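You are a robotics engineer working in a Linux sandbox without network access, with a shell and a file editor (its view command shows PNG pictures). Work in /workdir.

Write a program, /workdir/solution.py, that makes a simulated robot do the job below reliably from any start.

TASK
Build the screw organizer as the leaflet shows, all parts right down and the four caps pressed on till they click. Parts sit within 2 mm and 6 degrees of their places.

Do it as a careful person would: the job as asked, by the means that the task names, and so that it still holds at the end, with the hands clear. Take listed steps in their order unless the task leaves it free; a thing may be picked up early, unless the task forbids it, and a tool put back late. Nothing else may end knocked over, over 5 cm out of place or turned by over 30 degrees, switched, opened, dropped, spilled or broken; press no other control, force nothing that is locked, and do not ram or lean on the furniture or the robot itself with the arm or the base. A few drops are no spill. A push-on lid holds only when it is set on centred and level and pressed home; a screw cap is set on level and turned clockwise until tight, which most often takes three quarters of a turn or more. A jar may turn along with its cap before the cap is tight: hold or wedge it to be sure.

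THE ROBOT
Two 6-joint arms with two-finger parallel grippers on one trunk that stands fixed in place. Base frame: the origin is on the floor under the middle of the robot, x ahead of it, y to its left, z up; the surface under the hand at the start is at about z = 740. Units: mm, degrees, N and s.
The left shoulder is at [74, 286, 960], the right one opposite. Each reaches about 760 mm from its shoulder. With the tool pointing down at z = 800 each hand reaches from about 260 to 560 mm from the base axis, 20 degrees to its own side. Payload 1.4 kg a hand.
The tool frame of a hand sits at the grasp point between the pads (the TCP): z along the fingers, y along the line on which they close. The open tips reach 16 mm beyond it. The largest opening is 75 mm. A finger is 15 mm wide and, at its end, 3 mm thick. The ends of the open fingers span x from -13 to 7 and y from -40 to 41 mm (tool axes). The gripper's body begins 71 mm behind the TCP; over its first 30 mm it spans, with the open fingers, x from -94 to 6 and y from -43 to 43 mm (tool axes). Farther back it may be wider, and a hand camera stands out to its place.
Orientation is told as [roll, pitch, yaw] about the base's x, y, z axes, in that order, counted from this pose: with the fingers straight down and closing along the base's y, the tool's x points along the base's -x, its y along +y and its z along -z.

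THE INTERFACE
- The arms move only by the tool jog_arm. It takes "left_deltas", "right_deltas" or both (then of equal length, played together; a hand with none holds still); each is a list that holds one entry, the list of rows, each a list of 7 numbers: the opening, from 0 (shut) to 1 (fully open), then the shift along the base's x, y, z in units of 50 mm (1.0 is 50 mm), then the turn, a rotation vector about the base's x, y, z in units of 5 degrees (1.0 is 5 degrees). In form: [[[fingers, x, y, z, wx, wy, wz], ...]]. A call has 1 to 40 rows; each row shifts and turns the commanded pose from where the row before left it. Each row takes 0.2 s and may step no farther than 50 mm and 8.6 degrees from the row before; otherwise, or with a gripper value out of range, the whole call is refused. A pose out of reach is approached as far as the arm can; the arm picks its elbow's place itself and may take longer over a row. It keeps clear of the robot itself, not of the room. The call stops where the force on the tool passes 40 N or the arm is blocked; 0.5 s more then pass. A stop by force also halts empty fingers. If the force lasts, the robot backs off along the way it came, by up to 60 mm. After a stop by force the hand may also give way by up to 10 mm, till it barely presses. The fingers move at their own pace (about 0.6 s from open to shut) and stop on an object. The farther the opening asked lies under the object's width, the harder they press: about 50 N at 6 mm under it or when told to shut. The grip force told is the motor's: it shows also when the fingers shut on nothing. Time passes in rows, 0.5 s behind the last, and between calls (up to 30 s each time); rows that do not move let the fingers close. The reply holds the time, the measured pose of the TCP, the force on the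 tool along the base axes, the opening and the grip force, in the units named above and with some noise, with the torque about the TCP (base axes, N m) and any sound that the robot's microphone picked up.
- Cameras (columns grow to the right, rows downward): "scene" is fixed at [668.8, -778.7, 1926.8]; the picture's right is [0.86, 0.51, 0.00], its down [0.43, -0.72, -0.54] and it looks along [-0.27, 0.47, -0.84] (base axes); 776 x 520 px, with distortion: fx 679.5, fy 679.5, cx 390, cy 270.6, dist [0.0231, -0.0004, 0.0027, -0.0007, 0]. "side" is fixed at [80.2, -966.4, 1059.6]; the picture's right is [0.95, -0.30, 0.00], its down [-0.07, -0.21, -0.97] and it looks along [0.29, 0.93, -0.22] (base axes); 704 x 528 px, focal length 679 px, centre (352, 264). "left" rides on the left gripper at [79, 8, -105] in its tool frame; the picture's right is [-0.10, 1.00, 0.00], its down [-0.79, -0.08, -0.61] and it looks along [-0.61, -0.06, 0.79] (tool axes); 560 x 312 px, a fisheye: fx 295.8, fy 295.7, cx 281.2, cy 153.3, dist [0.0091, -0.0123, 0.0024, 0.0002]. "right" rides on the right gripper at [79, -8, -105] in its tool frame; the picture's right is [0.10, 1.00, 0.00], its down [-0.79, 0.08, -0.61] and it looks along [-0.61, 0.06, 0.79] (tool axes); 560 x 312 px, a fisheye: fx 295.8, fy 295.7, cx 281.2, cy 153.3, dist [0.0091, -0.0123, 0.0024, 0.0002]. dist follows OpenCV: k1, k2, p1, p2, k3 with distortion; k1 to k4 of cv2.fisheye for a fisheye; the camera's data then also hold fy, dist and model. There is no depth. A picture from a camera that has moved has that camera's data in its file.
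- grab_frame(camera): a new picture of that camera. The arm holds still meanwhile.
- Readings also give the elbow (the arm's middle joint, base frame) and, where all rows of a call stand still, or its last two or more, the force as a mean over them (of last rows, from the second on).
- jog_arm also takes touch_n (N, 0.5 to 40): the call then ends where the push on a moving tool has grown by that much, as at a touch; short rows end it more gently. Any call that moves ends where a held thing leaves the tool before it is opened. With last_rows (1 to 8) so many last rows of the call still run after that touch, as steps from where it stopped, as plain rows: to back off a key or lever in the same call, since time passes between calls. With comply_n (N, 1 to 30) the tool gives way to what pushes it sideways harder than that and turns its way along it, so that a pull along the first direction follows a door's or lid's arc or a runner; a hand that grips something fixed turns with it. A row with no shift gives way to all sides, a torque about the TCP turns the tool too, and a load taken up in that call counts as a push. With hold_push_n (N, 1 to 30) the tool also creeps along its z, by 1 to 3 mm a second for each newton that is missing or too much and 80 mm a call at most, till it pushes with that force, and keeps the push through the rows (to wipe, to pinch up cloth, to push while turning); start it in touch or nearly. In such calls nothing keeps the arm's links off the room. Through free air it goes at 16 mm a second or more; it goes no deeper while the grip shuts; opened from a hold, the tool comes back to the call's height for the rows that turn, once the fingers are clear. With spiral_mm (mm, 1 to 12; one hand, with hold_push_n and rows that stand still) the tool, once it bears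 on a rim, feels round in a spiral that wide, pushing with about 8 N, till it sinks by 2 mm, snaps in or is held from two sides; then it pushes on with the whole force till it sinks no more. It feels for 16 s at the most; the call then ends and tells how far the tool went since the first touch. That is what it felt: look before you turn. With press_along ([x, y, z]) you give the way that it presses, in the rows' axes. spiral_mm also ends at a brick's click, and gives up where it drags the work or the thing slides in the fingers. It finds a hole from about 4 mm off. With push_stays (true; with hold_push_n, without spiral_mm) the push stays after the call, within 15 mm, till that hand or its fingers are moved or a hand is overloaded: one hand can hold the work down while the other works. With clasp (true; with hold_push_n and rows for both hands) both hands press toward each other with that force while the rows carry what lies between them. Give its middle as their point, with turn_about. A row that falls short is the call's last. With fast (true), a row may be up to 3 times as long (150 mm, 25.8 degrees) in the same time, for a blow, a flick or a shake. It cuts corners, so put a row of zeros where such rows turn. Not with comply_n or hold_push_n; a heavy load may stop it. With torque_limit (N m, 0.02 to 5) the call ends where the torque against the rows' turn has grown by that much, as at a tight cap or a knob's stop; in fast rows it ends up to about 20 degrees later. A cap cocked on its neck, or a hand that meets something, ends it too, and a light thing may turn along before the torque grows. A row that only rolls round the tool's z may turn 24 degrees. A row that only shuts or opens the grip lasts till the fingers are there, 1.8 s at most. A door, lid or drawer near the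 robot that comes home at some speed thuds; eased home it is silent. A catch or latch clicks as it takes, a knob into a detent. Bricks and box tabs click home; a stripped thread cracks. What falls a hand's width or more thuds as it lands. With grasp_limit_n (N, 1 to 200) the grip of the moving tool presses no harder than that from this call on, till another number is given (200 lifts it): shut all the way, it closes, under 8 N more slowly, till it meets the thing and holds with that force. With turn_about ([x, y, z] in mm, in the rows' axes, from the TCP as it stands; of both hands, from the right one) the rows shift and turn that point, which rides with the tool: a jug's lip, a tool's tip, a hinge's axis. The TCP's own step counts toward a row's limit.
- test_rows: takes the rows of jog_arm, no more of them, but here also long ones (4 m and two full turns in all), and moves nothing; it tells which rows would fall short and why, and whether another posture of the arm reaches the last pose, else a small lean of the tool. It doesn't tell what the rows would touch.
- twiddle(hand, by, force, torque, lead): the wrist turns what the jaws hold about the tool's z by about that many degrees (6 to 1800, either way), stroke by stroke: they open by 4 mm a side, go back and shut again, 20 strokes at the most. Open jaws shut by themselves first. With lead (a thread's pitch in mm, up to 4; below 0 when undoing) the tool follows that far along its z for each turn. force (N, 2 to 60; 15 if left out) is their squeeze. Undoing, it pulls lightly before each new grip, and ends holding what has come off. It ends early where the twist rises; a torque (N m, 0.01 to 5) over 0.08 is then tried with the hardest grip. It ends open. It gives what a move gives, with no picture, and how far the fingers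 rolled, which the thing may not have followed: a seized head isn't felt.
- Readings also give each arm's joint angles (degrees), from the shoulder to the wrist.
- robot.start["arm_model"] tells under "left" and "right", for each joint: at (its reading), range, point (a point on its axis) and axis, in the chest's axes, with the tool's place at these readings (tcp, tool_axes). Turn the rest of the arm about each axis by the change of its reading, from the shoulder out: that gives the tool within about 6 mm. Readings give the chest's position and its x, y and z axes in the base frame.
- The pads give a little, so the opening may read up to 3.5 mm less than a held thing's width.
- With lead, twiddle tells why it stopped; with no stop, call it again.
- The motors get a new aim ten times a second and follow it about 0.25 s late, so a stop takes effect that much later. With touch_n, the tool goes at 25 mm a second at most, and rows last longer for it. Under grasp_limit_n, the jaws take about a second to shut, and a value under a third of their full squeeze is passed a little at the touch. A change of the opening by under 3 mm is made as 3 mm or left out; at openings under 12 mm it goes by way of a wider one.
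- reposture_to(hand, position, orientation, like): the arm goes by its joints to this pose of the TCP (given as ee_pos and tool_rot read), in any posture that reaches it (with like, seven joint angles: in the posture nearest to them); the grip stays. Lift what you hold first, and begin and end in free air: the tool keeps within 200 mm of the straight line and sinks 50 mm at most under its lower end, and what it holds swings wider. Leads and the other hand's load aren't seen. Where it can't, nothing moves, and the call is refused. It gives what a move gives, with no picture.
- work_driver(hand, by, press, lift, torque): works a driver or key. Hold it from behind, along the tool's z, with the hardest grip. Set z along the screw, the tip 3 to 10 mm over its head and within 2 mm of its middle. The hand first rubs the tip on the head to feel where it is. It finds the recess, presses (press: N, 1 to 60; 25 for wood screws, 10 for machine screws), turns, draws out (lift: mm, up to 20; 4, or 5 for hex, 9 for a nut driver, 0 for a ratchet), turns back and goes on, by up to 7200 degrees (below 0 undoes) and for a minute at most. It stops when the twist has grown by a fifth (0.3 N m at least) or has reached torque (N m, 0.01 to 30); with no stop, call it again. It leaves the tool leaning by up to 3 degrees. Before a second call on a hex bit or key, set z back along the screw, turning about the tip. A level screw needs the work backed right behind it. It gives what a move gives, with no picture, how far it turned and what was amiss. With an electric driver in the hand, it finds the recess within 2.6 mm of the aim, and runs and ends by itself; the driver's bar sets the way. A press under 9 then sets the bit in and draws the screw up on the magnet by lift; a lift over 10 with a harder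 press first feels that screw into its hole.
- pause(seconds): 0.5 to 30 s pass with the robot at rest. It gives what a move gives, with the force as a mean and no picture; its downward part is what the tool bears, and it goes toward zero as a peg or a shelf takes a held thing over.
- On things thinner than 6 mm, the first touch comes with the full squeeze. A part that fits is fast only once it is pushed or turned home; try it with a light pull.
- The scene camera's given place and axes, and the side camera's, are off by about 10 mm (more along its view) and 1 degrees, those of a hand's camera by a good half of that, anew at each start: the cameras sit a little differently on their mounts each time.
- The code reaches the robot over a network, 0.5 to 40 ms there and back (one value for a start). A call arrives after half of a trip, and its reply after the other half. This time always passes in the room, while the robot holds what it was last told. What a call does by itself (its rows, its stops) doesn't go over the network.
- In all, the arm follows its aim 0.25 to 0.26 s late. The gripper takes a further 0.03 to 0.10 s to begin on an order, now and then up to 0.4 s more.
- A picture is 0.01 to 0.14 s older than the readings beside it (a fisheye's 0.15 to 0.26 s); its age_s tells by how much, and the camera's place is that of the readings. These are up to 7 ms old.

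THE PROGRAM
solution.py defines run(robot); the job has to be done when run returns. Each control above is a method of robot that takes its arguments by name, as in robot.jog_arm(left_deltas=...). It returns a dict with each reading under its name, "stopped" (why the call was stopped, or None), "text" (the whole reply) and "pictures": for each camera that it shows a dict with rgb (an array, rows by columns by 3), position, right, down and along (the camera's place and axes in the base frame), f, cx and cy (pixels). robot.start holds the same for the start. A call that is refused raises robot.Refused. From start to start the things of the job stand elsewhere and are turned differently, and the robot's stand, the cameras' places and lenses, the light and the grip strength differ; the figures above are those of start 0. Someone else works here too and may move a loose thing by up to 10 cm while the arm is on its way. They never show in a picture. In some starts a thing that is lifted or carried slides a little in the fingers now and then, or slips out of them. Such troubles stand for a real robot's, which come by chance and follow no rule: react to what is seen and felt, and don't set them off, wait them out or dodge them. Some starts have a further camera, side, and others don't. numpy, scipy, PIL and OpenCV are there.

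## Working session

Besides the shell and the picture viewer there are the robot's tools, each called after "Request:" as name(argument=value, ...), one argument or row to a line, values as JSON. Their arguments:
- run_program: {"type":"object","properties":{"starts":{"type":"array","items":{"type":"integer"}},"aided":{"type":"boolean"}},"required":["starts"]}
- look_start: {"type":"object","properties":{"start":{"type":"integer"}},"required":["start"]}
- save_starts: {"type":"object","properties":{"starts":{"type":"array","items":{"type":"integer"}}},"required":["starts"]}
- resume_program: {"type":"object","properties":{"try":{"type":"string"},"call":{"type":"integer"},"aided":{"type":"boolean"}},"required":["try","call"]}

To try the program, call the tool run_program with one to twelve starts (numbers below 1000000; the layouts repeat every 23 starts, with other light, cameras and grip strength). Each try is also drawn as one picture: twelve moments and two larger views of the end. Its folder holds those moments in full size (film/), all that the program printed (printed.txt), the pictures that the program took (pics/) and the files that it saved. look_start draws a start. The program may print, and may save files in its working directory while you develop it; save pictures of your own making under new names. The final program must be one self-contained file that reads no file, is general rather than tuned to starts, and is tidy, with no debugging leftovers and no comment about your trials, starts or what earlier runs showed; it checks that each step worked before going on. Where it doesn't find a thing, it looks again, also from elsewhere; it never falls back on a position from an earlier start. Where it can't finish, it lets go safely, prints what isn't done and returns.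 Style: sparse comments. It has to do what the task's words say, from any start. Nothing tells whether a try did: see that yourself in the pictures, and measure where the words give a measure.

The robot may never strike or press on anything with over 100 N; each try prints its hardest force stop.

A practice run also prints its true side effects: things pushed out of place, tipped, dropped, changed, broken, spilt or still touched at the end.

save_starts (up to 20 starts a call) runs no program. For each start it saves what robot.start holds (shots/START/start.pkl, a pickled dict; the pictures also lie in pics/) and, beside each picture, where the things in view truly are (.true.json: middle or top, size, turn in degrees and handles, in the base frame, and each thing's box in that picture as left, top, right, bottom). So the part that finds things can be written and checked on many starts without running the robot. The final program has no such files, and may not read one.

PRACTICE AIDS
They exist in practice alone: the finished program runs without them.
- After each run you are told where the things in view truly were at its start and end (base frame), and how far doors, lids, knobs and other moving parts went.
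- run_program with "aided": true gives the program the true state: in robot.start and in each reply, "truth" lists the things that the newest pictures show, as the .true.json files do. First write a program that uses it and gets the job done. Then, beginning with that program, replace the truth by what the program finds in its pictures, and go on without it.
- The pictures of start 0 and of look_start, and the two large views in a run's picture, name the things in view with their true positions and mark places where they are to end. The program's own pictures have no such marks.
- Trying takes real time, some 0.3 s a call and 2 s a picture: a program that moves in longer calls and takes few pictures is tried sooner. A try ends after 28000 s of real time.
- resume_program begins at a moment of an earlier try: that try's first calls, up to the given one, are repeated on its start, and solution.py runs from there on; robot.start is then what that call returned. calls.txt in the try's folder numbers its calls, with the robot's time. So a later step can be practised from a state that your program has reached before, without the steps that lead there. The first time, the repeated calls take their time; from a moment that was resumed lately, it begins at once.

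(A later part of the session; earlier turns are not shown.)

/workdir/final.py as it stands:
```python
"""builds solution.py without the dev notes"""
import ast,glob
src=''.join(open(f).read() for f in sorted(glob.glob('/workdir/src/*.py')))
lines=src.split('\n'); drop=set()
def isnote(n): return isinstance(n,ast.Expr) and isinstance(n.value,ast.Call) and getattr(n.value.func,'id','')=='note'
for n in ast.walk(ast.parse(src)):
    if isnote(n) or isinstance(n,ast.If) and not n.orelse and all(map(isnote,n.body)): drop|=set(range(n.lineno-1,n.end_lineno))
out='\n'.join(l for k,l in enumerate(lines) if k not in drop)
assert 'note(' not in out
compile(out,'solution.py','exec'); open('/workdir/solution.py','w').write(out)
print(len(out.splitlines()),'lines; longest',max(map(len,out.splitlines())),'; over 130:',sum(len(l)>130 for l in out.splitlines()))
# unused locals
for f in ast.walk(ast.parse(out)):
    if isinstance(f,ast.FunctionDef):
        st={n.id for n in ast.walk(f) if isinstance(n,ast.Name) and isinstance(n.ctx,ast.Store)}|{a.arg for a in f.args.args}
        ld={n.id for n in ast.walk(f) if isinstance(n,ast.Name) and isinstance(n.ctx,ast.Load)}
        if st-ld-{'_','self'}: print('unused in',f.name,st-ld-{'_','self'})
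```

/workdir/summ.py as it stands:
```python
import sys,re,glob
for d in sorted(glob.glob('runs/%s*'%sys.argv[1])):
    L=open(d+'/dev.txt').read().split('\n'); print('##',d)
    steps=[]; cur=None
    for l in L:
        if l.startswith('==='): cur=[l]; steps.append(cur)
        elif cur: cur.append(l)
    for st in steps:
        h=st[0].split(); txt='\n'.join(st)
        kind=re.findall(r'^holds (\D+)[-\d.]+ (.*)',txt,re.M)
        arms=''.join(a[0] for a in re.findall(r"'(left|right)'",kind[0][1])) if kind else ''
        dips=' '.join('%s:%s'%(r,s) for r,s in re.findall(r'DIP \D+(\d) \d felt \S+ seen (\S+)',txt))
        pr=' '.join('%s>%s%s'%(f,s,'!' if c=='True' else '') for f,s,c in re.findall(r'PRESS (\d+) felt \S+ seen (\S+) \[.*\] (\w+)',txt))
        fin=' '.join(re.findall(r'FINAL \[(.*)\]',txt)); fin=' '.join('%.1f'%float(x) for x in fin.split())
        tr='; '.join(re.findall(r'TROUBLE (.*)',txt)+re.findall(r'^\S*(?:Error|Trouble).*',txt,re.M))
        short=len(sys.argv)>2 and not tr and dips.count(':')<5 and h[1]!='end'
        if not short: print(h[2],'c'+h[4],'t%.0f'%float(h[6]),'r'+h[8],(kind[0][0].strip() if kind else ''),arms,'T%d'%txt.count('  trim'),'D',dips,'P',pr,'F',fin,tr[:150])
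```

Request:
run_program(
  starts=[312,313,314,315,316,317,318,319,320,321,322,323],
)

```text
start 312: the program ran to its end; ended at 1168 s after 893 calls; force stops 0; side effects: none; picture: runs/028_start312/film.png
truly, at the start (base frame, mm): corner post middle [403.0, 386.0, 784.0], turned 55.0 degrees; corner post middle [428.0, 182.0, 784.0], turned 100.0 degrees; corner post middle [612.0, 274.0, 775.0], turned -4.0 degrees; corner post middle [588.0, 193.0, 775.0], turned -176.0 degrees; long wall middle [532.0, 290.0, 778.0], turned -90.0 degrees; long wall middle [474.0, 290.0, 778.0], turned -90.0 degrees; short wall middle [416.0, 290.0, 778.0], turned -90.0 degrees; short wall middle [358.0, 290.0, 778.0], turned -90.0 degrees; long divider middle [474.0, -330.0, 777.0], turned -90.0 degrees; cross divider middle [358.0, -330.0, 775.0], turned -90.0 degrees; long divider middle [532.0, -330.0, 777.0], turned -90.0 degrees; cross divider middle [416.0, -330.0, 775.0], turned -90.0 degrees; post cap middle [320.0, -181.0, 751.0], turned -172.0 degrees; post cap middle [416.0, -188.0, 762.0], turned -90.0 degrees; post cap middle [474.0, -188.0, 762.0], turned -90.0 degrees; post cap middle [619.0, -167.0, 751.0], turned 169.0 degrees
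truly, at the end (base frame, mm): corner post middle [375.0, 80.0, 790.0], turned -90.0 degrees; corner post middle [515.0, -120.0, 790.0], turned 90.0 degrees; corner post middle [375.0, -120.0, 790.0], turned 0.0 degrees; corner post middle [515.0, 80.0, 790.0], turned -180.0 degrees; long wall middle [516.0, -20.0, 796.0], turned 90.0 degrees; long wall middle [375.0, -20.0, 796.0], turned -90.0 degrees; short wall middle [445.0, -120.0, 796.0], turned 180.0 degrees; short wall middle [445.0, 80.0, 796.0], turned 0.0 degrees; long divider middle [467.0, -21.0, 791.0], turned 90.0 degrees; cross divider middle [445.0, 12.0, 793.0], turned 0.0 degrees; long divider middle [422.0, -20.0, 791.0], turned 90.0 degrees; cross divider middle [445.0, -54.0, 793.0], turned -1.0 degrees; post cap middle [515.0, 80.0, 828.0], turned -8.0 degrees; post cap middle [515.0, -120.0, 828.0], turned 94.0 degrees; post cap middle [375.0, -120.0, 828.0], turned 59.0 degrees; post cap middle [375.0, 80.0, 828.0], turned -69.0 degrees
home 16

start 313: the program ran to its end; ended at 1041 s after 746 calls; force stops 0; side effects: none; picture: runs/028_start313/film.png
truly, at the start (base frame, mm): corner post middle [247.0, 411.0, 775.0], turned 112.0 degrees; corner post middle [231.0, 304.0, 775.0], turned -176.0 degrees; corner post middle [531.0, 244.0, 775.0], turned 52.0 degrees; corner post middle [544.0, 314.0, 775.0], turned 49.0 degrees; long wall middle [482.0, 340.0, 778.0], turned -90.0 degrees; long wall middle [424.0, 340.0, 778.0], turned -90.0 degrees; short wall middle [366.0, 340.0, 778.0], turned -90.0 degrees; short wall middle [308.0, 340.0, 778.0], turned -90.0 degrees; long divider middle [424.0, -280.0, 777.0], turned -90.0 degrees; cross divider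 middle [308.0, -280.0, 775.0], turned -90.0 degrees; long divider middle [482.0, -280.0, 777.0], turned -90.0 degrees; cross divider middle [366.0, -280.0, 775.0], turned -90.0 degrees; post cap middle [227.0, -178.0, 751.0], turned -72.0 degrees; post cap middle [366.0, -138.0, 762.0], turned -90.0 degrees; post cap middle [424.0, -138.0, 762.0], turned -90.0 degrees; post cap middle [482.0, -138.0, 762.0], turned -90.0 degrees
truly, at the end (base frame, mm): corner post middle [325.0, 130.0, 790.0], turned -90.0 degrees; corner post middle [466.0, 129.0, 790.0], turned 180.0 degrees; corner post middle [325.0, -70.0, 790.0], turned 0.0 degrees; corner post middle [465.0, -70.0, 790.0], turned 90.0 degrees; long wall middle [465.0, 29.0, 796.0], turned 90.0 degrees; long wall middle [325.0, 30.0, 796.0], turned 90.0 degrees; short wall middle [395.0, -70.0, 796.0], turned 180.0 degrees; short wall middle [395.0, 130.0, 796.0], turned 180.0 degrees; long divider middle [418.0, 29.0, 791.0], turned 90.0 degrees; cross divider middle [395.0, -3.0, 793.0], turned 179.0 degrees; long divider middle [373.0, 30.0, 791.0], turned 90.0 degrees; cross divider middle [396.0, 63.0, 793.0], turned -1.0 degrees; post cap middle [466.0, 129.0, 828.0], turned 117.0 degrees; post cap middle [465.0, -70.0, 828.0], turned 47.0 degrees; post cap middle [325.0, 130.0, 828.0], turned -82.0 degrees; post cap middle [325.0, -70.0, 828.0], turned -60.0 degrees
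Trying again: the corner post is not in its place
Trying again: the long divider has slid in the hand
home 16

start 314: the program ran to its end; ended at 1326 s after 919 calls; force stops 0; side effects: none; picture: runs/028_start314/film.png
truly, at the start (base frame, mm): corner post middle [632.0, -25.0, 756.0], turned 28.0 degrees; corner post middle [324.0, 147.0, 775.0], turned -41.0 degrees; corner post middle [655.0, 332.0, 775.0], turned -31.0 degrees; corner post middle [630.0, 246.0, 775.0], turned -125.0 degrees; long wall middle [582.0, 340.0, 778.0], turned -90.0 degrees; long wall middle [524.0, 340.0, 778.0], turned -90.0 degrees; short wall middle [466.0, 340.0, 778.0], turned -90.0 degrees; short wall middle [408.0, 340.0, 778.0], turned -90.0 degrees; long divider middle [524.0, -280.0, 777.0], turned -90.0 degrees; cross divider middle [408.0, -280.0, 775.0], turned -90.0 degrees; long divider middle [582.0, -280.0, 777.0], turned -90.0 degrees; cross divider middle [466.0, -280.0, 775.0], turned -90.0 degrees; post cap middle [353.0, -184.0, 751.0], turned -121.0 degrees; post cap middle [466.0, -138.0, 762.0], turned -90.0 degrees; post cap middle [524.0, -138.0, 762.0], turned -90.0 degrees; post cap middle [652.0, -78.0, 755.0], turned 168.0 degrees
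truly, at the end (base frame, mm): corner post middle [565.0, -70.0, 790.0], turned 90.0 degrees; corner post middle [425.0, 130.0, 790.0], turned -90.0 degrees; corner post middle [425.0, -70.0, 790.0], turned 0.0 degrees; corner post middle [565.0, 130.0, 790.0], turned -180.0 degrees; long wall middle [425.0, 29.0, 796.0], turned 90.0 degrees; long wall middle [565.0, 30.0, 796.0], turned 90.0 degrees; short wall middle [495.0, -70.0, 796.0], turned -180.0 degrees; short wall middle [496.0, 129.0, 796.0], turned -180.0 degrees; long divider middle [517.0, 30.0, 791.0], turned -90.0 degrees; cross divider middle [495.0, 63.0, 793.0], turned -179.0 degrees; long divider middle [472.0, 29.0, 791.0], turned -90.0 degrees; cross divider middle [494.0, -3.0, 793.0], turned -180.0 degrees; post cap middle [565.0, 130.0, 828.0], turned -78.0 degrees; post cap middle [425.0, -70.0, 828.0], turned 113.0 degrees; post cap middle [425.0, 130.0, 828.0], turned -9.0 degrees; post cap middle [565.0, -70.0, 828.0], turned 74.0 degrees
Trying again: the long wall has slid in the hand
Trying again: the long wall has slid in the hand
Trying again: the long wall has slid in the hand
Trying again: the long wall has slid in the hand
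home 16

start 315: the program ran to its end; ended at 1322 s after 909 calls; force stops 0; side effects: none; picture: runs/028_start315/film.png
truly, at the start (base frame, mm): corner post middle [358.0, 248.0, 775.0], turned 92.0 degrees; corner post middle [416.0, 439.0, 784.0], turned 127.0 degrees; corner post middle [524.0, 198.0, 785.0], turned -90.0 degrees; corner post middle [654.0, 297.0, 752.0], turned 170.0 degrees; long wall middle [582.0, 340.0, 778.0], turned -90.0 degrees; long wall middle [524.0, 340.0, 778.0], turned -90.0 degrees; short wall middle [466.0, 340.0, 778.0], turned -90.0 degrees; short wall middle [408.0, 340.0, 778.0], turned -90.0 degrees; long divider middle [524.0, -280.0, 777.0], turned -90.0 degrees; cross divider middle [408.0, -280.0, 775.0], turned -90.0 degrees; long divider middle [582.0, -280.0, 777.0], turned -90.0 degrees; cross divider middle [466.0, -280.0, 775.0], turned -90.0 degrees; post cap middle [335.0, -195.0, 751.0], turned -145.0 degrees; post cap middle [466.0, -138.0, 762.0], turned -90.0 degrees; post cap middle [524.0, -138.0, 762.0], turned -90.0 degrees; post cap middle [582.0, -138.0, 762.0], turned -90.0 degrees
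truly, at the end (base frame, mm): corner post middle [425.0, -70.0, 790.0], turned 0.0 degrees; corner post middle [425.0, 130.0, 790.0], turned -90.0 degrees; corner post middle [565.0, 130.0, 790.0], turned 180.0 degrees; corner post middle [565.0, -70.0, 790.0], turned 90.0 degrees; long wall middle [425.0, 30.0, 796.0], turned 90.0 degrees; long wall middle [565.0, 30.0, 796.0], turned 90.0 degrees; short wall middle [496.0, 130.0, 796.0], turned -180.0 degrees; short wall middle [495.0, -70.0, 796.0], turned 0.0 degrees; long divider middle [517.0, 30.0, 791.0], turned 90.0 degrees; cross divider middle [495.0, -3.0, 793.0], turned -180.0 degrees; long divider middle [472.0, 30.0, 791.0], turned -90.0 degrees; cross divider middle [494.0, 63.0, 793.0], turned -180.0 degrees; post cap middle [565.0, 130.0, 828.0], turned 88.0 degrees; post cap middle [425.0, -70.0, 828.0], turned 74.0 degrees; post cap middle [425.0, 130.0, 828.0], turned -61.0 degrees; post cap middle [565.0, -70.0, 828.0], turned -78.0 degrees
Trying again: the short wall has slid in the hand
Trying again: the cap has slid in the hand
Trying again: the fingers did not close on the cap
home 16

start 316: the program ran to its end; ended at 1361 s after 972 calls; force stops 0; side effects: none; picture: runs/028_start316/film.png
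truly, at the start (base frame, mm): corner post middle [339.0, 204.0, 761.0], turned -114.0 degrees; corner post middle [207.0, 302.0, 752.0], turned -93.0 degrees; corner post middle [572.0, 263.0, 775.0], turned -77.0 degrees; corner post middle [519.0, 177.0, 775.0], turned 162.0 degrees; long wall middle [482.0, 290.0, 778.0], turned -90.0 degrees; long wall middle [424.0, 290.0, 778.0], turned -90.0 degrees; short wall middle [366.0, 290.0, 778.0], turned -90.0 degrees; short wall middle [308.0, 291.0, 778.0], turned -90.0 degrees; long divider middle [424.0, -330.0, 777.0], turned -90.0 degrees; cross divider middle [308.0, -330.0, 775.0], turned -90.0 degrees; long divider middle [482.0, -330.0, 777.0], turned -90.0 degrees; cross divider middle [366.0, -330.0, 775.0], turned -90.0 degrees; post cap middle [224.0, -259.0, 751.0], turned 149.0 degrees; post cap middle [366.0, -188.0, 762.0], turned -90.0 degrees; post cap middle [424.0, -188.0, 762.0], turned -90.0 degrees; post cap middle [531.0, -165.0, 751.0], turned 152.0 degrees
truly, at the end (base frame, mm): corner post middle [465.0, -120.0, 790.0], turned 89.0 degrees; corner post middle [325.0, 80.0, 790.0], turned -90.0 degrees; corner post middle [465.0, 80.0, 790.0], turned -180.0 degrees; corner post middle [325.0, -120.0, 790.0], turned 0.0 degrees; long wall middle [465.0, -20.0, 796.0], turned 90.0 degrees; long wall middle [325.0, -20.0, 796.0], turned -90.0 degrees; short wall middle [394.0, -120.0, 796.0], turned -180.0 degrees; short wall middle [395.0, 80.0, 796.0], turned 0.0 degrees; long divider middle [372.0, -20.0, 791.0], turned 90.0 degrees; cross divider middle [395.0, 13.0, 793.0], turned 0.0 degrees; long divider middle [417.0, -20.0, 791.0], turned 90.0 degrees; cross divider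 middle [395.0, -53.0, 793.0], turned -1.0 degrees; post cap middle [465.0, 80.0, 828.0], turned 0.0 degrees; post cap middle [465.0, -120.0, 828.0], turned -110.0 degrees; post cap middle [325.0, -120.0, 828.0], turned -29.0 degrees; post cap middle [325.0, 80.0, 828.0], turned -110.0 degrees
Trying again: the long divider is not in its place
Trying again: the cross divider has a neighbour out of place
home 16

start 317: the program ran to its end; ended at 1063 s after 792 calls; force stops 0; side effects: none; picture: runs/028_start317/film.png
truly, at the start (base frame, mm): corner post middle [343.0, 291.0, 775.0], turned -5.0 degrees; corner post middle [645.0, -37.0, 775.0], turned -71.0 degrees; corner post middle [650.0, 401.0, 775.0], turned 36.0 degrees; corner post middle [642.0, 198.0, 775.0], turned -143.0 degrees; long wall middle [582.0, 340.0, 778.0], turned -90.0 degrees; long wall middle [524.0, 340.0, 778.0], turned -90.0 degrees; short wall middle [466.0, 340.0, 778.0], turned -90.0 degrees; short wall middle [408.0, 340.0, 778.0], turned -90.0 degrees; long divider middle [524.0, -280.0, 777.0], turned -90.0 degrees; cross divider middle [408.0, -280.0, 775.0], turned -90.0 degrees; long divider middle [582.0, -280.0, 777.0], turned -90.0 degrees; cross divider middle [466.0, -280.0, 775.0], turned -90.0 degrees; post cap middle [319.0, -205.0, 751.0], turned 53.0 degrees; post cap middle [466.0, -138.0, 762.0], turned -90.0 degrees; post cap middle [524.0, -138.0, 762.0], turned -90.0 degrees; post cap middle [582.0, -138.0, 762.0], turned -90.0 degrees
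truly, at the end (base frame, mm): corner post middle [565.0, 130.0, 790.0], turned 180.0 degrees; corner post middle [425.0, -70.0, 790.0], turned 0.0 degrees; corner post middle [425.0, 130.0, 790.0], turned -90.0 degrees; corner post middle [565.0, -70.0, 790.0], turned 90.0 degrees; long wall middle [425.0, 30.0, 796.0], turned 90.0 degrees; long wall middle [565.0, 30.0, 796.0], turned 90.0 degrees; short wall middle [495.0, -71.0, 796.0], turned -180.0 degrees; short wall middle [495.0, 130.0, 796.0], turned -180.0 degrees; long divider middle [518.0, 30.0, 791.0], turned -90.0 degrees; cross divider middle [495.0, -4.0, 793.0], turned -180.0 degrees; long divider middle [473.0, 29.0, 791.0], turned -90.0 degrees; cross divider middle [495.0, 62.0, 793.0], turned -179.0 degrees; post cap middle [565.0, 130.0, 828.0], turned 116.0 degrees; post cap middle [425.0, 130.0, 828.0], turned -66.0 degrees; post cap middle [425.0, -70.0, 828.0], turned -61.0 degrees; post cap middle [565.0, -70.0, 828.0], turned -109.0 degrees
home 16

start 318: the program ran to its end; ended at 1182 s after 835 calls; force stops 0; side effects: none; picture: runs/028_start318/film.png
truly, at the start (base frame, mm): corner post middle [334.0, 271.0, 775.0], turned -86.0 degrees; corner post middle [431.0, 438.0, 784.0], turned 140.0 degrees; corner post middle [656.0, 324.0, 752.0], turned -93.0 degrees; corner post middle [630.0, 212.0, 775.0], turned 38.0 degrees; long wall middle [582.0, 340.0, 778.0], turned -90.0 degrees; long wall middle [524.0, 340.0, 778.0], turned -90.0 degrees; short wall middle [466.0, 340.0, 778.0], turned -90.0 degrees; short wall middle [408.0, 340.0, 778.0], turned -90.0 degrees; long divider middle [524.0, -280.0, 777.0], turned -90.0 degrees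; cross divider middle [408.0, -280.0, 775.0], turned -90.0 degrees; long divider middle [582.0, -280.0, 777.0], turned -90.0 degrees; cross divider middle [466.0, -280.0, 775.0], turned -90.0 degrees; post cap middle [352.0, -141.0, 751.0], turned -46.0 degrees; post cap middle [466.0, -138.0, 762.0], turned -90.0 degrees; post cap middle [524.0, -138.0, 762.0], turned -90.0 degrees; post cap middle [627.0, -137.0, 751.0], turned 75.0 degrees
truly, at the end (base frame, mm): corner post middle [565.0, 130.0, 790.0], turned -180.0 degrees; corner post middle [425.0, -70.0, 790.0], turned 0.0 degrees; corner post middle [565.0, -70.0, 790.0], turned 89.0 degrees; corner post middle [425.0, 130.0, 790.0], turned -91.0 degrees; long wall middle [425.0, 30.0, 796.0], turned 90.0 degrees; long wall middle [565.0, 30.0, 796.0], turned 90.0 degrees; short wall middle [495.0, 130.0, 796.0], turned -180.0 degrees; short wall middle [495.0, -70.0, 796.0], turned -180.0 degrees; long divider middle [517.0, 31.0, 791.0], turned -90.0 degrees; cross divider middle [495.0, -3.0, 793.0], turned -179.0 degrees; long divider middle [472.0, 29.0, 791.0], turned -90.0 degrees; cross divider middle [494.0, 63.0, 793.0], turned -178.0 degrees; post cap middle [565.0, 130.0, 828.0], turned -65.0 degrees; post cap middle [425.0, -70.0, 828.0], turned -79.0 degrees; post cap middle [565.0, -70.0, 828.0], turned -68.0 degrees; post cap middle [425.0, 130.0, 828.0], turned 105.0 degrees
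Trying again: the short wall has slid in the hand
home 16

start 319: the program ran to its end; ended at 1448 s after 1002 calls; force stops 0; side effects: none; picture: runs/028_start319/film.png
truly, at the start (base frame, mm): corner post middle [370.0, -391.0, 775.0], turned -85.0 degrees; corner post middle [383.0, -265.0, 775.0], turned -46.0 degrees; corner post middle [574.0, -52.0, 785.0], turned -90.0 degrees; corner post middle [687.0, -8.0, 775.0], turned 126.0 degrees; long wall middle [632.0, 90.0, 778.0], turned -90.0 degrees; long wall middle [574.0, 90.0, 778.0], turned -90.0 degrees; short wall middle [516.0, 90.0, 778.0], turned -90.0 degrees; short wall middle [458.0, 90.0, 778.0], turned -90.0 degrees; long divider middle [574.0, -530.0, 777.0], turned -90.0 degrees; cross divider middle [458.0, -530.0, 775.0], turned -90.0 degrees; long divider middle [632.0, -530.0, 777.0], turned -90.0 degrees; cross divider middle [516.0, -530.0, 775.0], turned -90.0 degrees; post cap middle [392.0, -340.0, 751.0], turned -68.0 degrees; post cap middle [487.0, -419.0, 760.0], turned -94.0 degrees; post cap middle [574.0, -388.0, 762.0], turned -90.0 degrees; post cap middle [682.0, -302.0, 751.0], turned 27.0 degrees
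truly, at the end (base frame, mm): 
Trying again: the long wall jams between the posts
home 16

start 320: the program ran to its end; ended at 988 s after 737 calls; force stops 0; side effects: none; picture: runs/028_start320/film.png
truly, at the start (base frame, mm): corner post middle [391.0, 282.0, 784.0], turned 72.0 degrees; corner post middle [286.0, -267.0, 775.0], turned 118.0 degrees; corner post middle [616.0, 125.0, 775.0], turned -158.0 degrees; corner post middle [611.0, 200.0, 775.0], turned 147.0 degrees; long wall middle [532.0, 190.0, 778.0], turned -90.0 degrees; long wall middle [474.0, 190.0, 778.0], turned -90.0 degrees; short wall middle [416.0, 190.0, 778.0], turned -90.0 degrees; short wall middle [358.0, 190.0, 778.0], turned -90.0 degrees; long divider middle [474.0, -430.0, 777.0], turned -90.0 degrees; cross divider middle [358.0, -430.0, 775.0], turned -90.0 degrees; long divider middle [532.0, -430.0, 777.0], turned -90.0 degrees; cross divider middle [416.0, -430.0, 775.0], turned -90.0 degrees; post cap middle [321.0, -214.0, 751.0], turned -124.0 degrees; post cap middle [392.0, -327.0, 760.0], turned 154.0 degrees; post cap middle [474.0, -288.0, 762.0], turned -90.0 degrees; post cap middle [566.0, -247.0, 751.0], turned -1.0 degrees
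truly, at the end (base frame, mm): corner post middle [375.0, -220.0, 790.0], turned 0.0 degrees; corner post middle [515.0, -220.0, 790.0], turned 90.0 degrees; corner post middle [375.0, -20.0, 790.0], turned -90.0 degrees; corner post middle [515.0, -20.0, 790.0], turned -180.0 degrees; long wall middle [375.0, -121.0, 796.0], turned -90.0 degrees; long wall middle [515.0, -121.0, 796.0], turned -90.0 degrees; short wall middle [445.0, -20.0, 796.0], turned 0.0 degrees; short wall middle [445.0, -220.0, 796.0], turned -180.0 degrees; long divider middle [467.0, -121.0, 791.0], turned 90.0 degrees; cross divider middle [444.0, -154.0, 793.0], turned 0.0 degrees; long divider middle [422.0, -120.0, 791.0], turned 90.0 degrees; cross divider middle [444.0, -87.0, 793.0], turned -1.0 degrees; post cap middle [515.0, -20.0, 828.0], turned -40.0 degrees; post cap middle [375.0, -20.0, 828.0], turned 0.0 degrees; post cap middle [375.0, -220.0, 828.0], turned -13.0 degrees; post cap middle [515.0, -220.0, 828.0], turned 14.0 degrees
home 16

start 321: the program ran to its end; ended at 1428 s after 953 calls; force stops 0; side effects: none; picture: runs/028_start321/film.png
truly, at the start (base frame, mm): corner post middle [514.0, 93.0, 784.0], turned 21.0 degrees; corner post middle [391.0, -222.0, 775.0], turned 49.0 degrees; corner post middle [691.0, 183.0, 775.0], turned 69.0 degrees; corner post middle [699.0, 54.0, 752.0], turned 72.0 degrees; long wall middle [632.0, 190.0, 778.0], turned -90.0 degrees; long wall middle [574.0, 190.0, 778.0], turned -90.0 degrees; short wall middle [516.0, 190.0, 778.0], turned -90.0 degrees; short wall middle [458.0, 190.0, 778.0], turned -90.0 degrees; long divider middle [574.0, -430.0, 777.0], turned -90.0 degrees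; cross divider middle [458.0, -430.0, 775.0], turned -90.0 degrees; long divider middle [632.0, -430.0, 777.0], turned -90.0 degrees; cross divider middle [516.0, -430.0, 775.0], turned -90.0 degrees; post cap middle [420.0, -271.0, 751.0], turned 125.0 degrees; post cap middle [516.0, -288.0, 762.0], turned -90.0 degrees; post cap middle [574.0, -288.0, 762.0], turned -90.0 degrees; post cap middle [632.0, -288.0, 762.0], turned -90.0 degrees
truly, at the end (base frame, mm): corner post middle [432.0, -10.0, 790.0], turned -90.0 degrees; corner post middle [571.0, -211.0, 790.0], turned 90.0 degrees; corner post middle [572.0, -11.0, 790.0], turned 180.0 degrees; corner post middle [430.0, -210.0, 790.0], turned 0.0 degrees; long wall middle [571.0, -111.0, 796.0], turned 90.0 degrees; long wall middle [431.0, -110.0, 796.0], turned 90.0 degrees; short wall middle [502.0, -11.0, 796.0], turned 180.0 degrees; short wall middle [500.0, -210.0, 796.0], turned 180.0 degrees; long divider middle [478.0, -110.0, 791.0], turned 90.0 degrees; cross divider middle [500.0, -143.0, 793.0], turned 0.0 degrees; long divider middle [523.0, -110.0, 791.0], turned 90.0 degrees; cross divider middle [501.0, -77.0, 793.0], turned 1.0 degrees; post cap middle [430.0, -210.0, 828.0], turned -155.0 degrees; post cap middle [432.0, -10.0, 828.0], turned -72.0 degrees; post cap middle [572.0, -11.0, 828.0], turned -111.0 degrees; post cap middle [571.0, -211.0, 828.0], turned -97.0 degrees
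Trying again: the corner post has shifted
Trying again: the fingers did not close on the corner post
home 16

start 322: the program ran to its end; ended at 1114 s after 900 calls; force stops 0; side effects: none; picture: runs/028_start322/film.png
truly, at the start (base frame, mm): corner post middle [269.0, 151.0, 775.0], turned -178.0 degrees; corner post middle [264.0, 224.0, 775.0], turned 8.0 degrees; corner post middle [533.0, 102.0, 775.0], turned -143.0 degrees; corner post middle [581.0, 189.0, 775.0], turned -156.0 degrees; long wall middle [482.0, 190.0, 778.0], turned -90.0 degrees; long wall middle [424.0, 190.0, 778.0], turned -90.0 degrees; short wall middle [366.0, 190.0, 778.0], turned -90.0 degrees; short wall middle [308.0, 190.0, 778.0], turned -90.0 degrees; long divider middle [424.0, -430.0, 777.0], turned -90.0 degrees; cross divider middle [308.0, -430.0, 775.0], turned -90.0 degrees; long divider middle [482.0, -430.0, 777.0], turned -90.0 degrees; cross divider middle [366.0, -430.0, 775.0], turned -90.0 degrees; post cap middle [260.0, -233.0, 751.0], turned -48.0 degrees; post cap middle [366.0, -288.0, 762.0], turned -90.0 degrees; post cap middle [424.0, -288.0, 762.0], turned -90.0 degrees; post cap middle [534.0, -227.0, 751.0], turned 121.0 degrees
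truly, at the end (base frame, mm): corner post middle [465.0, -220.0, 790.0], turned 90.0 degrees; corner post middle [325.0, -220.0, 790.0], turned 0.0 degrees; corner post middle [325.0, -20.0, 790.0], turned -91.0 degrees; corner post middle [465.0, -20.0, 790.0], turned -180.0 degrees; long wall middle [325.0, -121.0, 796.0], turned -90.0 degrees; long wall middle [465.0, -120.0, 796.0], turned -90.0 degrees; short wall middle [396.0, -20.0, 796.0], turned 0.0 degrees; short wall middle [395.0, -221.0, 796.0], turned 180.0 degrees; long divider middle [373.0, -121.0, 791.0], turned 90.0 degrees; cross divider middle [395.0, -153.0, 793.0], turned 1.0 degrees; long divider middle [418.0, -120.0, 791.0], turned 90.0 degrees; cross divider middle [395.0, -87.0, 793.0], turned 1.0 degrees; post cap middle [325.0, -20.0, 828.0], turned 179.0 degrees; post cap middle [465.0, -220.0, 828.0], turned -104.0 degrees; post cap middle [325.0, -220.0, 828.0], turned 71.0 degrees; post cap middle [465.0, -20.0, 828.0], turned 165.0 degrees
home 16

start 323: the program ran to its end; ended at 1287 s after 943 calls; force stops 0; side effects: none; picture: runs/028_start323/film.png
truly, at the start (base frame, mm): corner post middle [335.0, 280.0, 775.0], turned -55.0 degrees; corner post middle [318.0, 218.0, 775.0], turned -136.0 degrees; corner post middle [674.0, 363.0, 775.0], turned -144.0 degrees; corner post middle [633.0, 208.0, 775.0], turned 93.0 degrees; long wall middle [582.0, 340.0, 778.0], turned -90.0 degrees; long wall middle [524.0, 340.0, 778.0], turned -90.0 degrees; short wall middle [466.0, 340.0, 778.0], turned -90.0 degrees; short wall middle [408.0, 340.0, 778.0], turned -90.0 degrees; long divider middle [524.0, -280.0, 777.0], turned -90.0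 degrees; cross divider middle [408.0, -280.0, 775.0], turned -90.0 degrees; long divider middle [582.0, -280.0, 777.0], turned -90.0 degrees; cross divider middle [466.0, -280.0, 775.0], turned -90.0 degrees; post cap middle [330.0, -171.0, 751.0], turned 134.0 degrees; post cap middle [467.0, -167.0, 760.0], turned -118.0 degrees; post cap middle [524.0, -138.0, 762.0], turned -90.0 degrees; post cap middle [636.0, -101.0, 751.0], turned 52.0 degrees
truly, at the end (base frame, mm): corner post middle [425.0, -70.0, 790.0], turned 0.0 degrees; corner post middle [425.0, 130.0, 790.0], turned -90.0 degrees; corner post middle [565.0, 130.0, 790.0], turned -180.0 degrees; corner post middle [565.0, -70.0, 790.0], turned 90.0 degrees; long wall middle [425.0, 30.0, 796.0], turned 90.0 degrees; long wall middle [565.0, 29.0, 796.0], turned 90.0 degrees; short wall middle [495.0, -70.0, 796.0], turned -180.0 degrees; short wall middle [495.0, 130.0, 796.0], turned -180.0 degrees; long divider middle [517.0, 30.0, 791.0], turned 90.0 degrees; cross divider middle [494.0, -3.0, 793.0], turned 180.0 degrees; long divider middle [472.0, 30.0, 791.0], turned -90.0 degrees; cross divider middle [494.0, 63.0, 793.0], turned 180.0 degrees; post cap middle [565.0, 130.0, 828.0], turned -145.0 degrees; post cap middle [565.0, -70.0, 828.0], turned -30.0 degrees; post cap middle [425.0, -70.0, 828.0], turned -79.0 degrees; post cap middle [425.0, 130.0, 828.0], turned 99.0 degrees
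Trying again: the right hand has met something
Trying again: the long divider has a neighbour out of place
Trying again: the long divider is not in its place
home 16
```

```bash
cd /workdir; python summ.py 028 short | cut -c1-220; python t100.py 028 'long wall' | cut -c1-230
```

```text
## runs/028_start312
4 c201 t295 r1235 long divider r T36 D 0:-0.7 0:-0.9 0:-0.2 0:1.7 0:1.3 0:1.4 0:3.0 P 4>-0.8 F -0.1 -0.2 -0.3 0.1 -0.5 -0.0 
16 c893 t1168 r4055   T0 D  P  F  
## runs/028_start313
0 c26 t37 r389 corner post l T3 D 0:5.0 P 4>0.1 F  the corner post is not in its place
4 c217 t323 r1293 long divider r T0 D  P  F  the long divider has slid in the hand
16 c746 t1041 r3704   T0 D  P  F  
## runs/028_start314
8 c499 t754 r2674 long wall l T8 D  P  F  the long wall has slid in the hand
8 c534 t814 r2835 long wall - l T0 D  P  F  the long wall has slid in the hand
9 c595 t875 r3099 long wall l T7 D 0:4.8 P  F  the long wall has slid in the hand
9 c632 t922 r3249 long wall - l T0 D  P  F  the long wall has slid in the hand
16 c919 t1326 r4541   T0 D  P  F  
## runs/028_start315
10 c541 t736 r2662 short wall lr T3 D  P  F  the short wall has slid in the hand
12 c661 t923 r3271 cap l T8 D  P  F  the cap has slid in the hand
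12 c718 t1026 r3509 cap lrl T2 D  P  F  the fingers did not close on the cap
16 c909 t1322 r4282   T0 D  P  F  
## runs/028_start316
4 c252 t440 r1638 long divider r T10 D 0:2.2 0:2.2 P 4>1.6 9>1.5 15>1.5 F  the long divider is not in its place
6 c407 t639 r2269 cross divider r T21 D 0:5.8 P  F  the cross divider has a neighbour out of place
9 c628 t892 r3163 long wall l T10 D 0:2.1 0:7.1 1:0.2 1:0.2 1:6.7 P 4>-1.2 F -0.4 -0.9 -0.7 0.3 -0.8 -0.1 
16 c972 t1361 r4708   T0 D  P  F  
## runs/028_start317
16 c792 t1063 r3763   T0 D  P  F  
## runs/028_start318
11 c593 t812 r2882 short wall l T1 D  P  F  the short wall has slid in the hand
16 c835 t1182 r3922   T0 D  P  F  
## runs/028_start319
8 c472 t726 r2335 long wall lr T45 D 0:4.4 1:-3.5 1:-2.0 1:1.0 1:1.4 P  F  the long wall jams between the posts
16 c1002 t1448 r4653   T0 D  P  F  
## runs/028_start320
16 c737 t988 r3384   T0 D  P  F  
## runs/028_start321
3 c178 t348 r1342 corner post lr T0 D  P  F  the corner post has shifted
3 c188 t377 r1403 corner post lr T3 D  P  F  the fingers did not close on the corner post
16 c953 t1428 r4684   T0 D  P  F  
## runs/028_start322
4 c184 t268 r1081 long divider r T35 D 0:0.7 0:0.7 0:1.2 0:1.3 0:1.1 0:1.1 0:2.5 P 4>-0.7 F 0.4 0.1 -0.6 -0.0 -0.6 0.3 
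9 c548 t653 r2482 long wall l T13 D 0:3.8 1:0.6 1:1.1 1:1.4 1:1.1 1:5.4 P 4>-1.2 F -0.1 -1.0 -0.2 0.1 -0.5 0.3 
16 c900 t1114 r3982   T0 D  P  F  
## runs/028_start323
5 c242 t344 r1386 long divider r T5 D  P  F  the right hand has met something
5 c260 t375 r1451 long divider r T3 D  P  F  the long divider has a neighbour out of place
4 c280 t422 r1564   T0 D  P  F  the long divider is not in its place
16 c943 t1287 r4414   T0 D  P  F  
start312 473 long wall  ('l', 'bend 43', 'x514')  [16, -0, -25], [-0.6, 0, 0.8] T11 0:1.7/0.5 0:5.2/0.5 1:5.2/-0.1 
start312 534 long wall  ('l', 'bend 75', 'x374')  [-0, -0, -21], [-0.38, 0, 0.93] T10 0:2.3/0.2 1:4.3/0.5 
start313 389 long wall  ('l', 'bend 50', 'x464')  [0, -0, -19], [-0.39, 0, 0.92] T5 0:3.8/0.6 1:6.1/-0.6 
start313 438 long wall  ('l', 'bend 79', 'x328')  [-1, -0, 20], [0.13, 0, -0.99] T12 0:3.5/1.0 1:5.9/0.2 
start314 541 long wall  ('l', 'bend 43', 'x560')  [31, -0, 20], [-0.66, 0, -0.76] T11 0:4.7/1.1 1:1.2/0.3 1:0.8/0.6 1:10.7/-0.2 
start314 595 long wall  ('l', 'bend 68', 'x425')  [-0, -0, 22], [0.38, 0, -0.93] T7 0:4.8/-0.3 has slid in the hand
start314 639 long wall  ('l', 'bend 68', 'x425')  [1, -0, 24], [-0.37, 0, -0.93] T6 0:4.0/-0.3 1:6.1/-0.2 
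start315 399 long wall  ('l', 'bend 53', 'x519')  [-39, -0, -25], [0.61, 0, 0.79] T24 0:0.2/0.5 0:0.3/0.3 0:2.6/0.0 1:3.1/-0.5 
start315 483 long wall  ('l', 'bend 81', 'x422')  [-6, -0, 26], [0.5, 0, -0.87] T9 0:2.3/0.7 1:3.5/0.2 
start316 568 long wall  ('l', 'bend 50', 'x462')  [12, -0, -21], [-0.38, 0, 0.92] T10 0:2.9/0.2 1:8.2/0.5 
start316 628 long wall  ('l', 'bend 72', 'x319')  [0, -0, 21], [0.14, 0, -0.99] T10 0:2.1/0.6 0:7.1/1.2 1:0.2/0.5 1:0.2/0.5 1:6.7/-0.5 
start317 444 long wall  ('l', 'bend 41', 'x523')  [28, -0, 25], [-0.72, 0, -0.7] T5 0:3.0/0.8 1:6.8/0.4 
start317 487 long wall  ('l', 'bend 69', 'x422')  [0, -0, 19], [0.38, 0, -0.93] T12 0:2.1/0.4 0:7.6/0.9 1:4.9/0.1 
start318 427 long wall  ('l', 'bend 41', 'x566')  [36, -0, 20], [-0.62, 0, -0.79] T12 0:4.8/0.7 1:5.9/0.5 
start318 484 long wall  ('l', 'bend 70', 'x421')  [1, -0, 20], [0.38, 0, -0.93] T7 0:4.8/0.7 1:6.5/-0.0 
start319 472 long wall  ('r', 'bend 29', 'x572') , [47, -0, -20], [-0, 0, -1] T45 0:4.4/0.5 1:-3.5/-0.3 1:-2.0/0.3 1:1.0/-0.7 1:1.4/-0.8 jams between the posts
start319 604 long wall  ('l', 'bend 26', 'x580')  [66, -0, -21], [-0.99, 0, 0.13] T12 0:4.9/-0.1 1:1.5/0.3 1:2.2/-0.4 
start319 677 long wall  ('r', 'bend 72', 'x434') , [0, -0, -21], [0.13, -0, 0.99] T16 0:4.2/1.1 1:0.5/-1.1 1:0.7/-1.1 1:2.7/-0.3 
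start320 368 long wall  ('r', 'bend 61', 'x514') , [62, -0, -25], [-0.59, 0, 0.81] T23 0:5.2/0.3 1:4.1/-2.5 
start320 444 long wall  ('l', 'bend 56', 'x378')  [3, -0, -26], [-0.49, 0, 0.87] T9 0:1.7/0.4 0:7.9/0.5 1:3.1/0.4 
start321 574 long wall  ('r', 'bend 39', 'x568') , [28, -0, -26], [-0.71, 0, 0.71] T12 0:6.2/1.4 1:5.5/0.2 
start321 643 long wall  ('l', 'bend 47', 'x428')  [12, -0, -21], [-0.5, 0, 0.87] T11 0:4.2/0.1 1:4.4/-0.1 
start322 474 long wall  ('r', 'bend 70', 'x468') , [63, -0, -24], [-0.47, 0, 0.88] T16 0:1.7/0.2 0:1.1/-0.3 0:6.7/-0.2 1:5.8/0.2 
start322 548 long wall  ('l', 'bend 53', 'x332')  [0, -0, 20], [0.37, 0, -0.93] T13 0:3.8/0.6 1:0.6/0.2 1:1.1/0.2 1:1.4/0.3 1:1.1/0.2 1:5.4/-0.3 
start323 565 long wall  ('l', 'bend 43', 'x561')  [35, -0, 21], [-0.61, 0, -0.8] T18 0:5.1/0.7 1:-0.4/-0.0 1:10.7/-0.7 
start323 639 long wall  ('l', 'bend 71', 'x427')  [-0, -0, -19], [-0.39, 0, 0.92] T7 0:4.9/0.7 1:4.1/-0.2 
```

View /workdir/runs/028_start319/film.png

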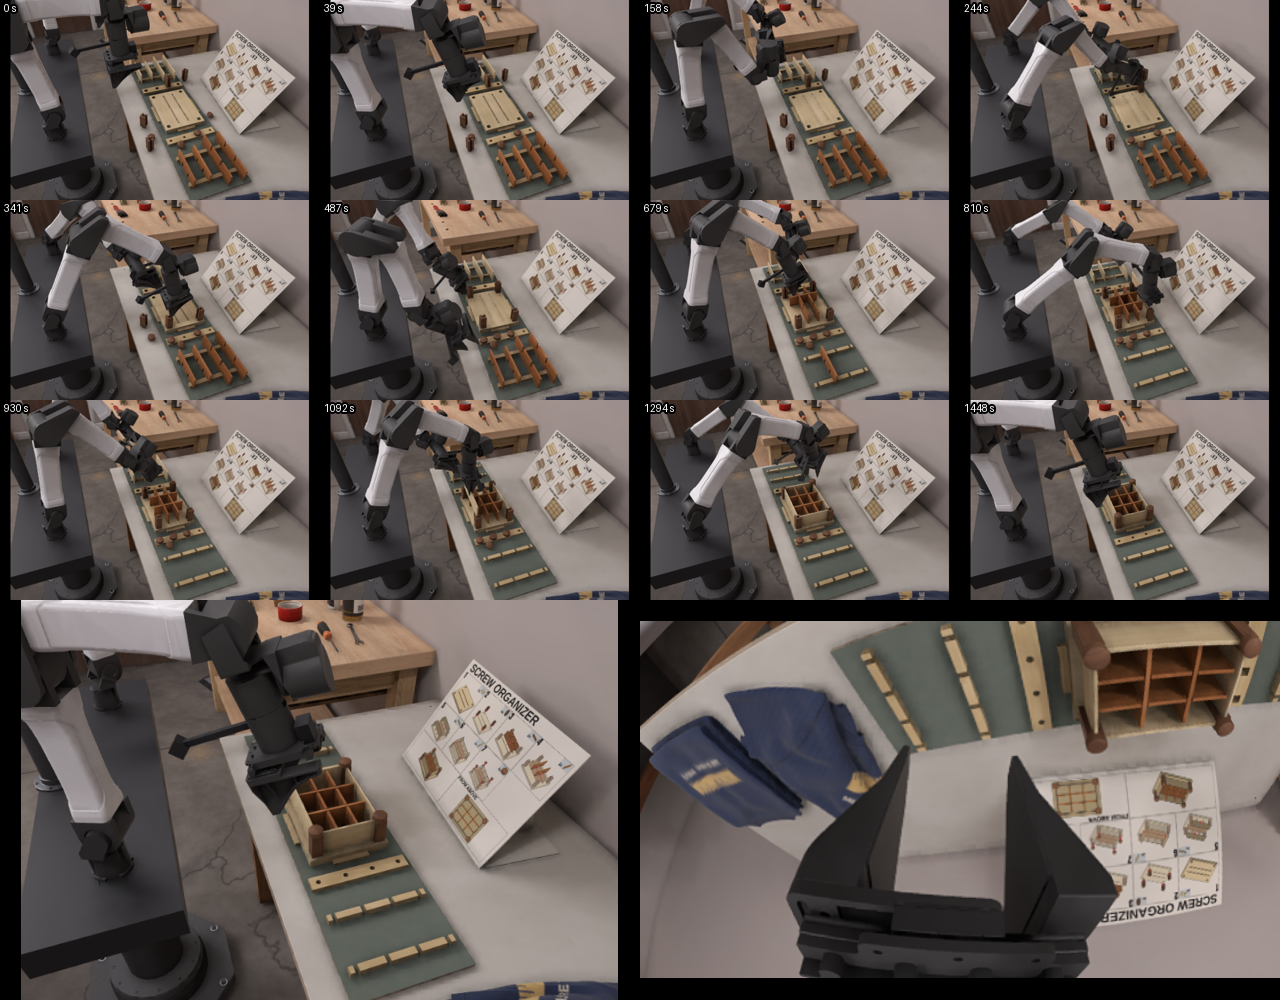

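```bash
cd /workdir && python final.py && python lint.py; cp solution.py runs/sol029.py; wc -l solution.py; sed -n 1,60p solution.py; grep -n "open(\|pickle\|truth\|imwrite\|np.save\|np.load" solution.py | head
```

```text
2817 lines; longest 130 ; over 130: 0
unused in _shown {'row'}
unused in cost {'q'}
attrs never stored ['G', 'HALF', 'Refused', 'SPOTS', 'equations', 'grab_frame', 'jog_arm', 'neighbors', 'onward', 'reposture_to', 'setter', 'simplices', 'start', 'suppress', 'widths']
attrs never read ['flat']
2817 solution.py
"""Builds the screw organizer in the leaflet's order: posts, long dividers, cross dividers, walls, caps.

Positions are in the kit's frame: its origin lies on the table under the middle of the base, with z up.
"""
import collections
import contextlib
import functools
import itertools

import cv2
import numpy as np
from scipy.linalg import block_diag
from scipy.optimize import linear_sum_assignment
from scipy.spatial import ConvexHull, cKDTree
from scipy.spatial.transform import Rotation

cv2.setNumThreads(1)

DEG = np.pi / 180
X, Y, Z = np.eye(3)
SIGNS = (-1, 1)
RANDOM = np.random.default_rng(0)


# ---------------------------------------------------------------- poses

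def norm(v, **kw):
    return np.sqrt(np.square(v).sum(-1, **kw))


def unit(v):
    return v / (norm(v, keepdims=True) + 1e-12)


def pose(p=(0, 0, 0), w=(0, 0, 0)):
    """4x4 pose(s) from position(s) and rotation vector(s)."""
    p, w = np.broadcast_arrays(np.asarray(p, float), np.asarray(w, float))
    T = np.zeros(p.shape[:-1] + (4, 4))
    T[..., :3, :3] = Rotation.from_rotvec(np.array(w).reshape(-1, 3)).as_matrix().reshape(p.shape + (3,))
    T[..., :3, 3] = p
    T[..., 3, 3] = 1
    return T


def shift(axis, mm):
    return pose(np.multiply.outer(mm, axis))


def turn(axis, degrees):
    return pose(w=np.multiply.outer(np.asarray(degrees) * DEG, axis))


def frame(y, z, p):
    """Pose(s) at p with the given z axis and the y axis nearest to y."""
    y, z, p = np.broadcast_arrays(y, unit(np.asarray(z, float)), p)
    x = unit(np.cross(y, z))
    T = pose(p)
    T[..., :3, :3] = np.stack([x, np.cross(z, x), z], -1)
    return T

2282:        self.open(arm)
2306:        self.open(a)
2311:    def open(self, arm):
2319:        self.open(arm)
2596:        self.handler.open(arm)
2746:            self.handler.open(arms[0])
```

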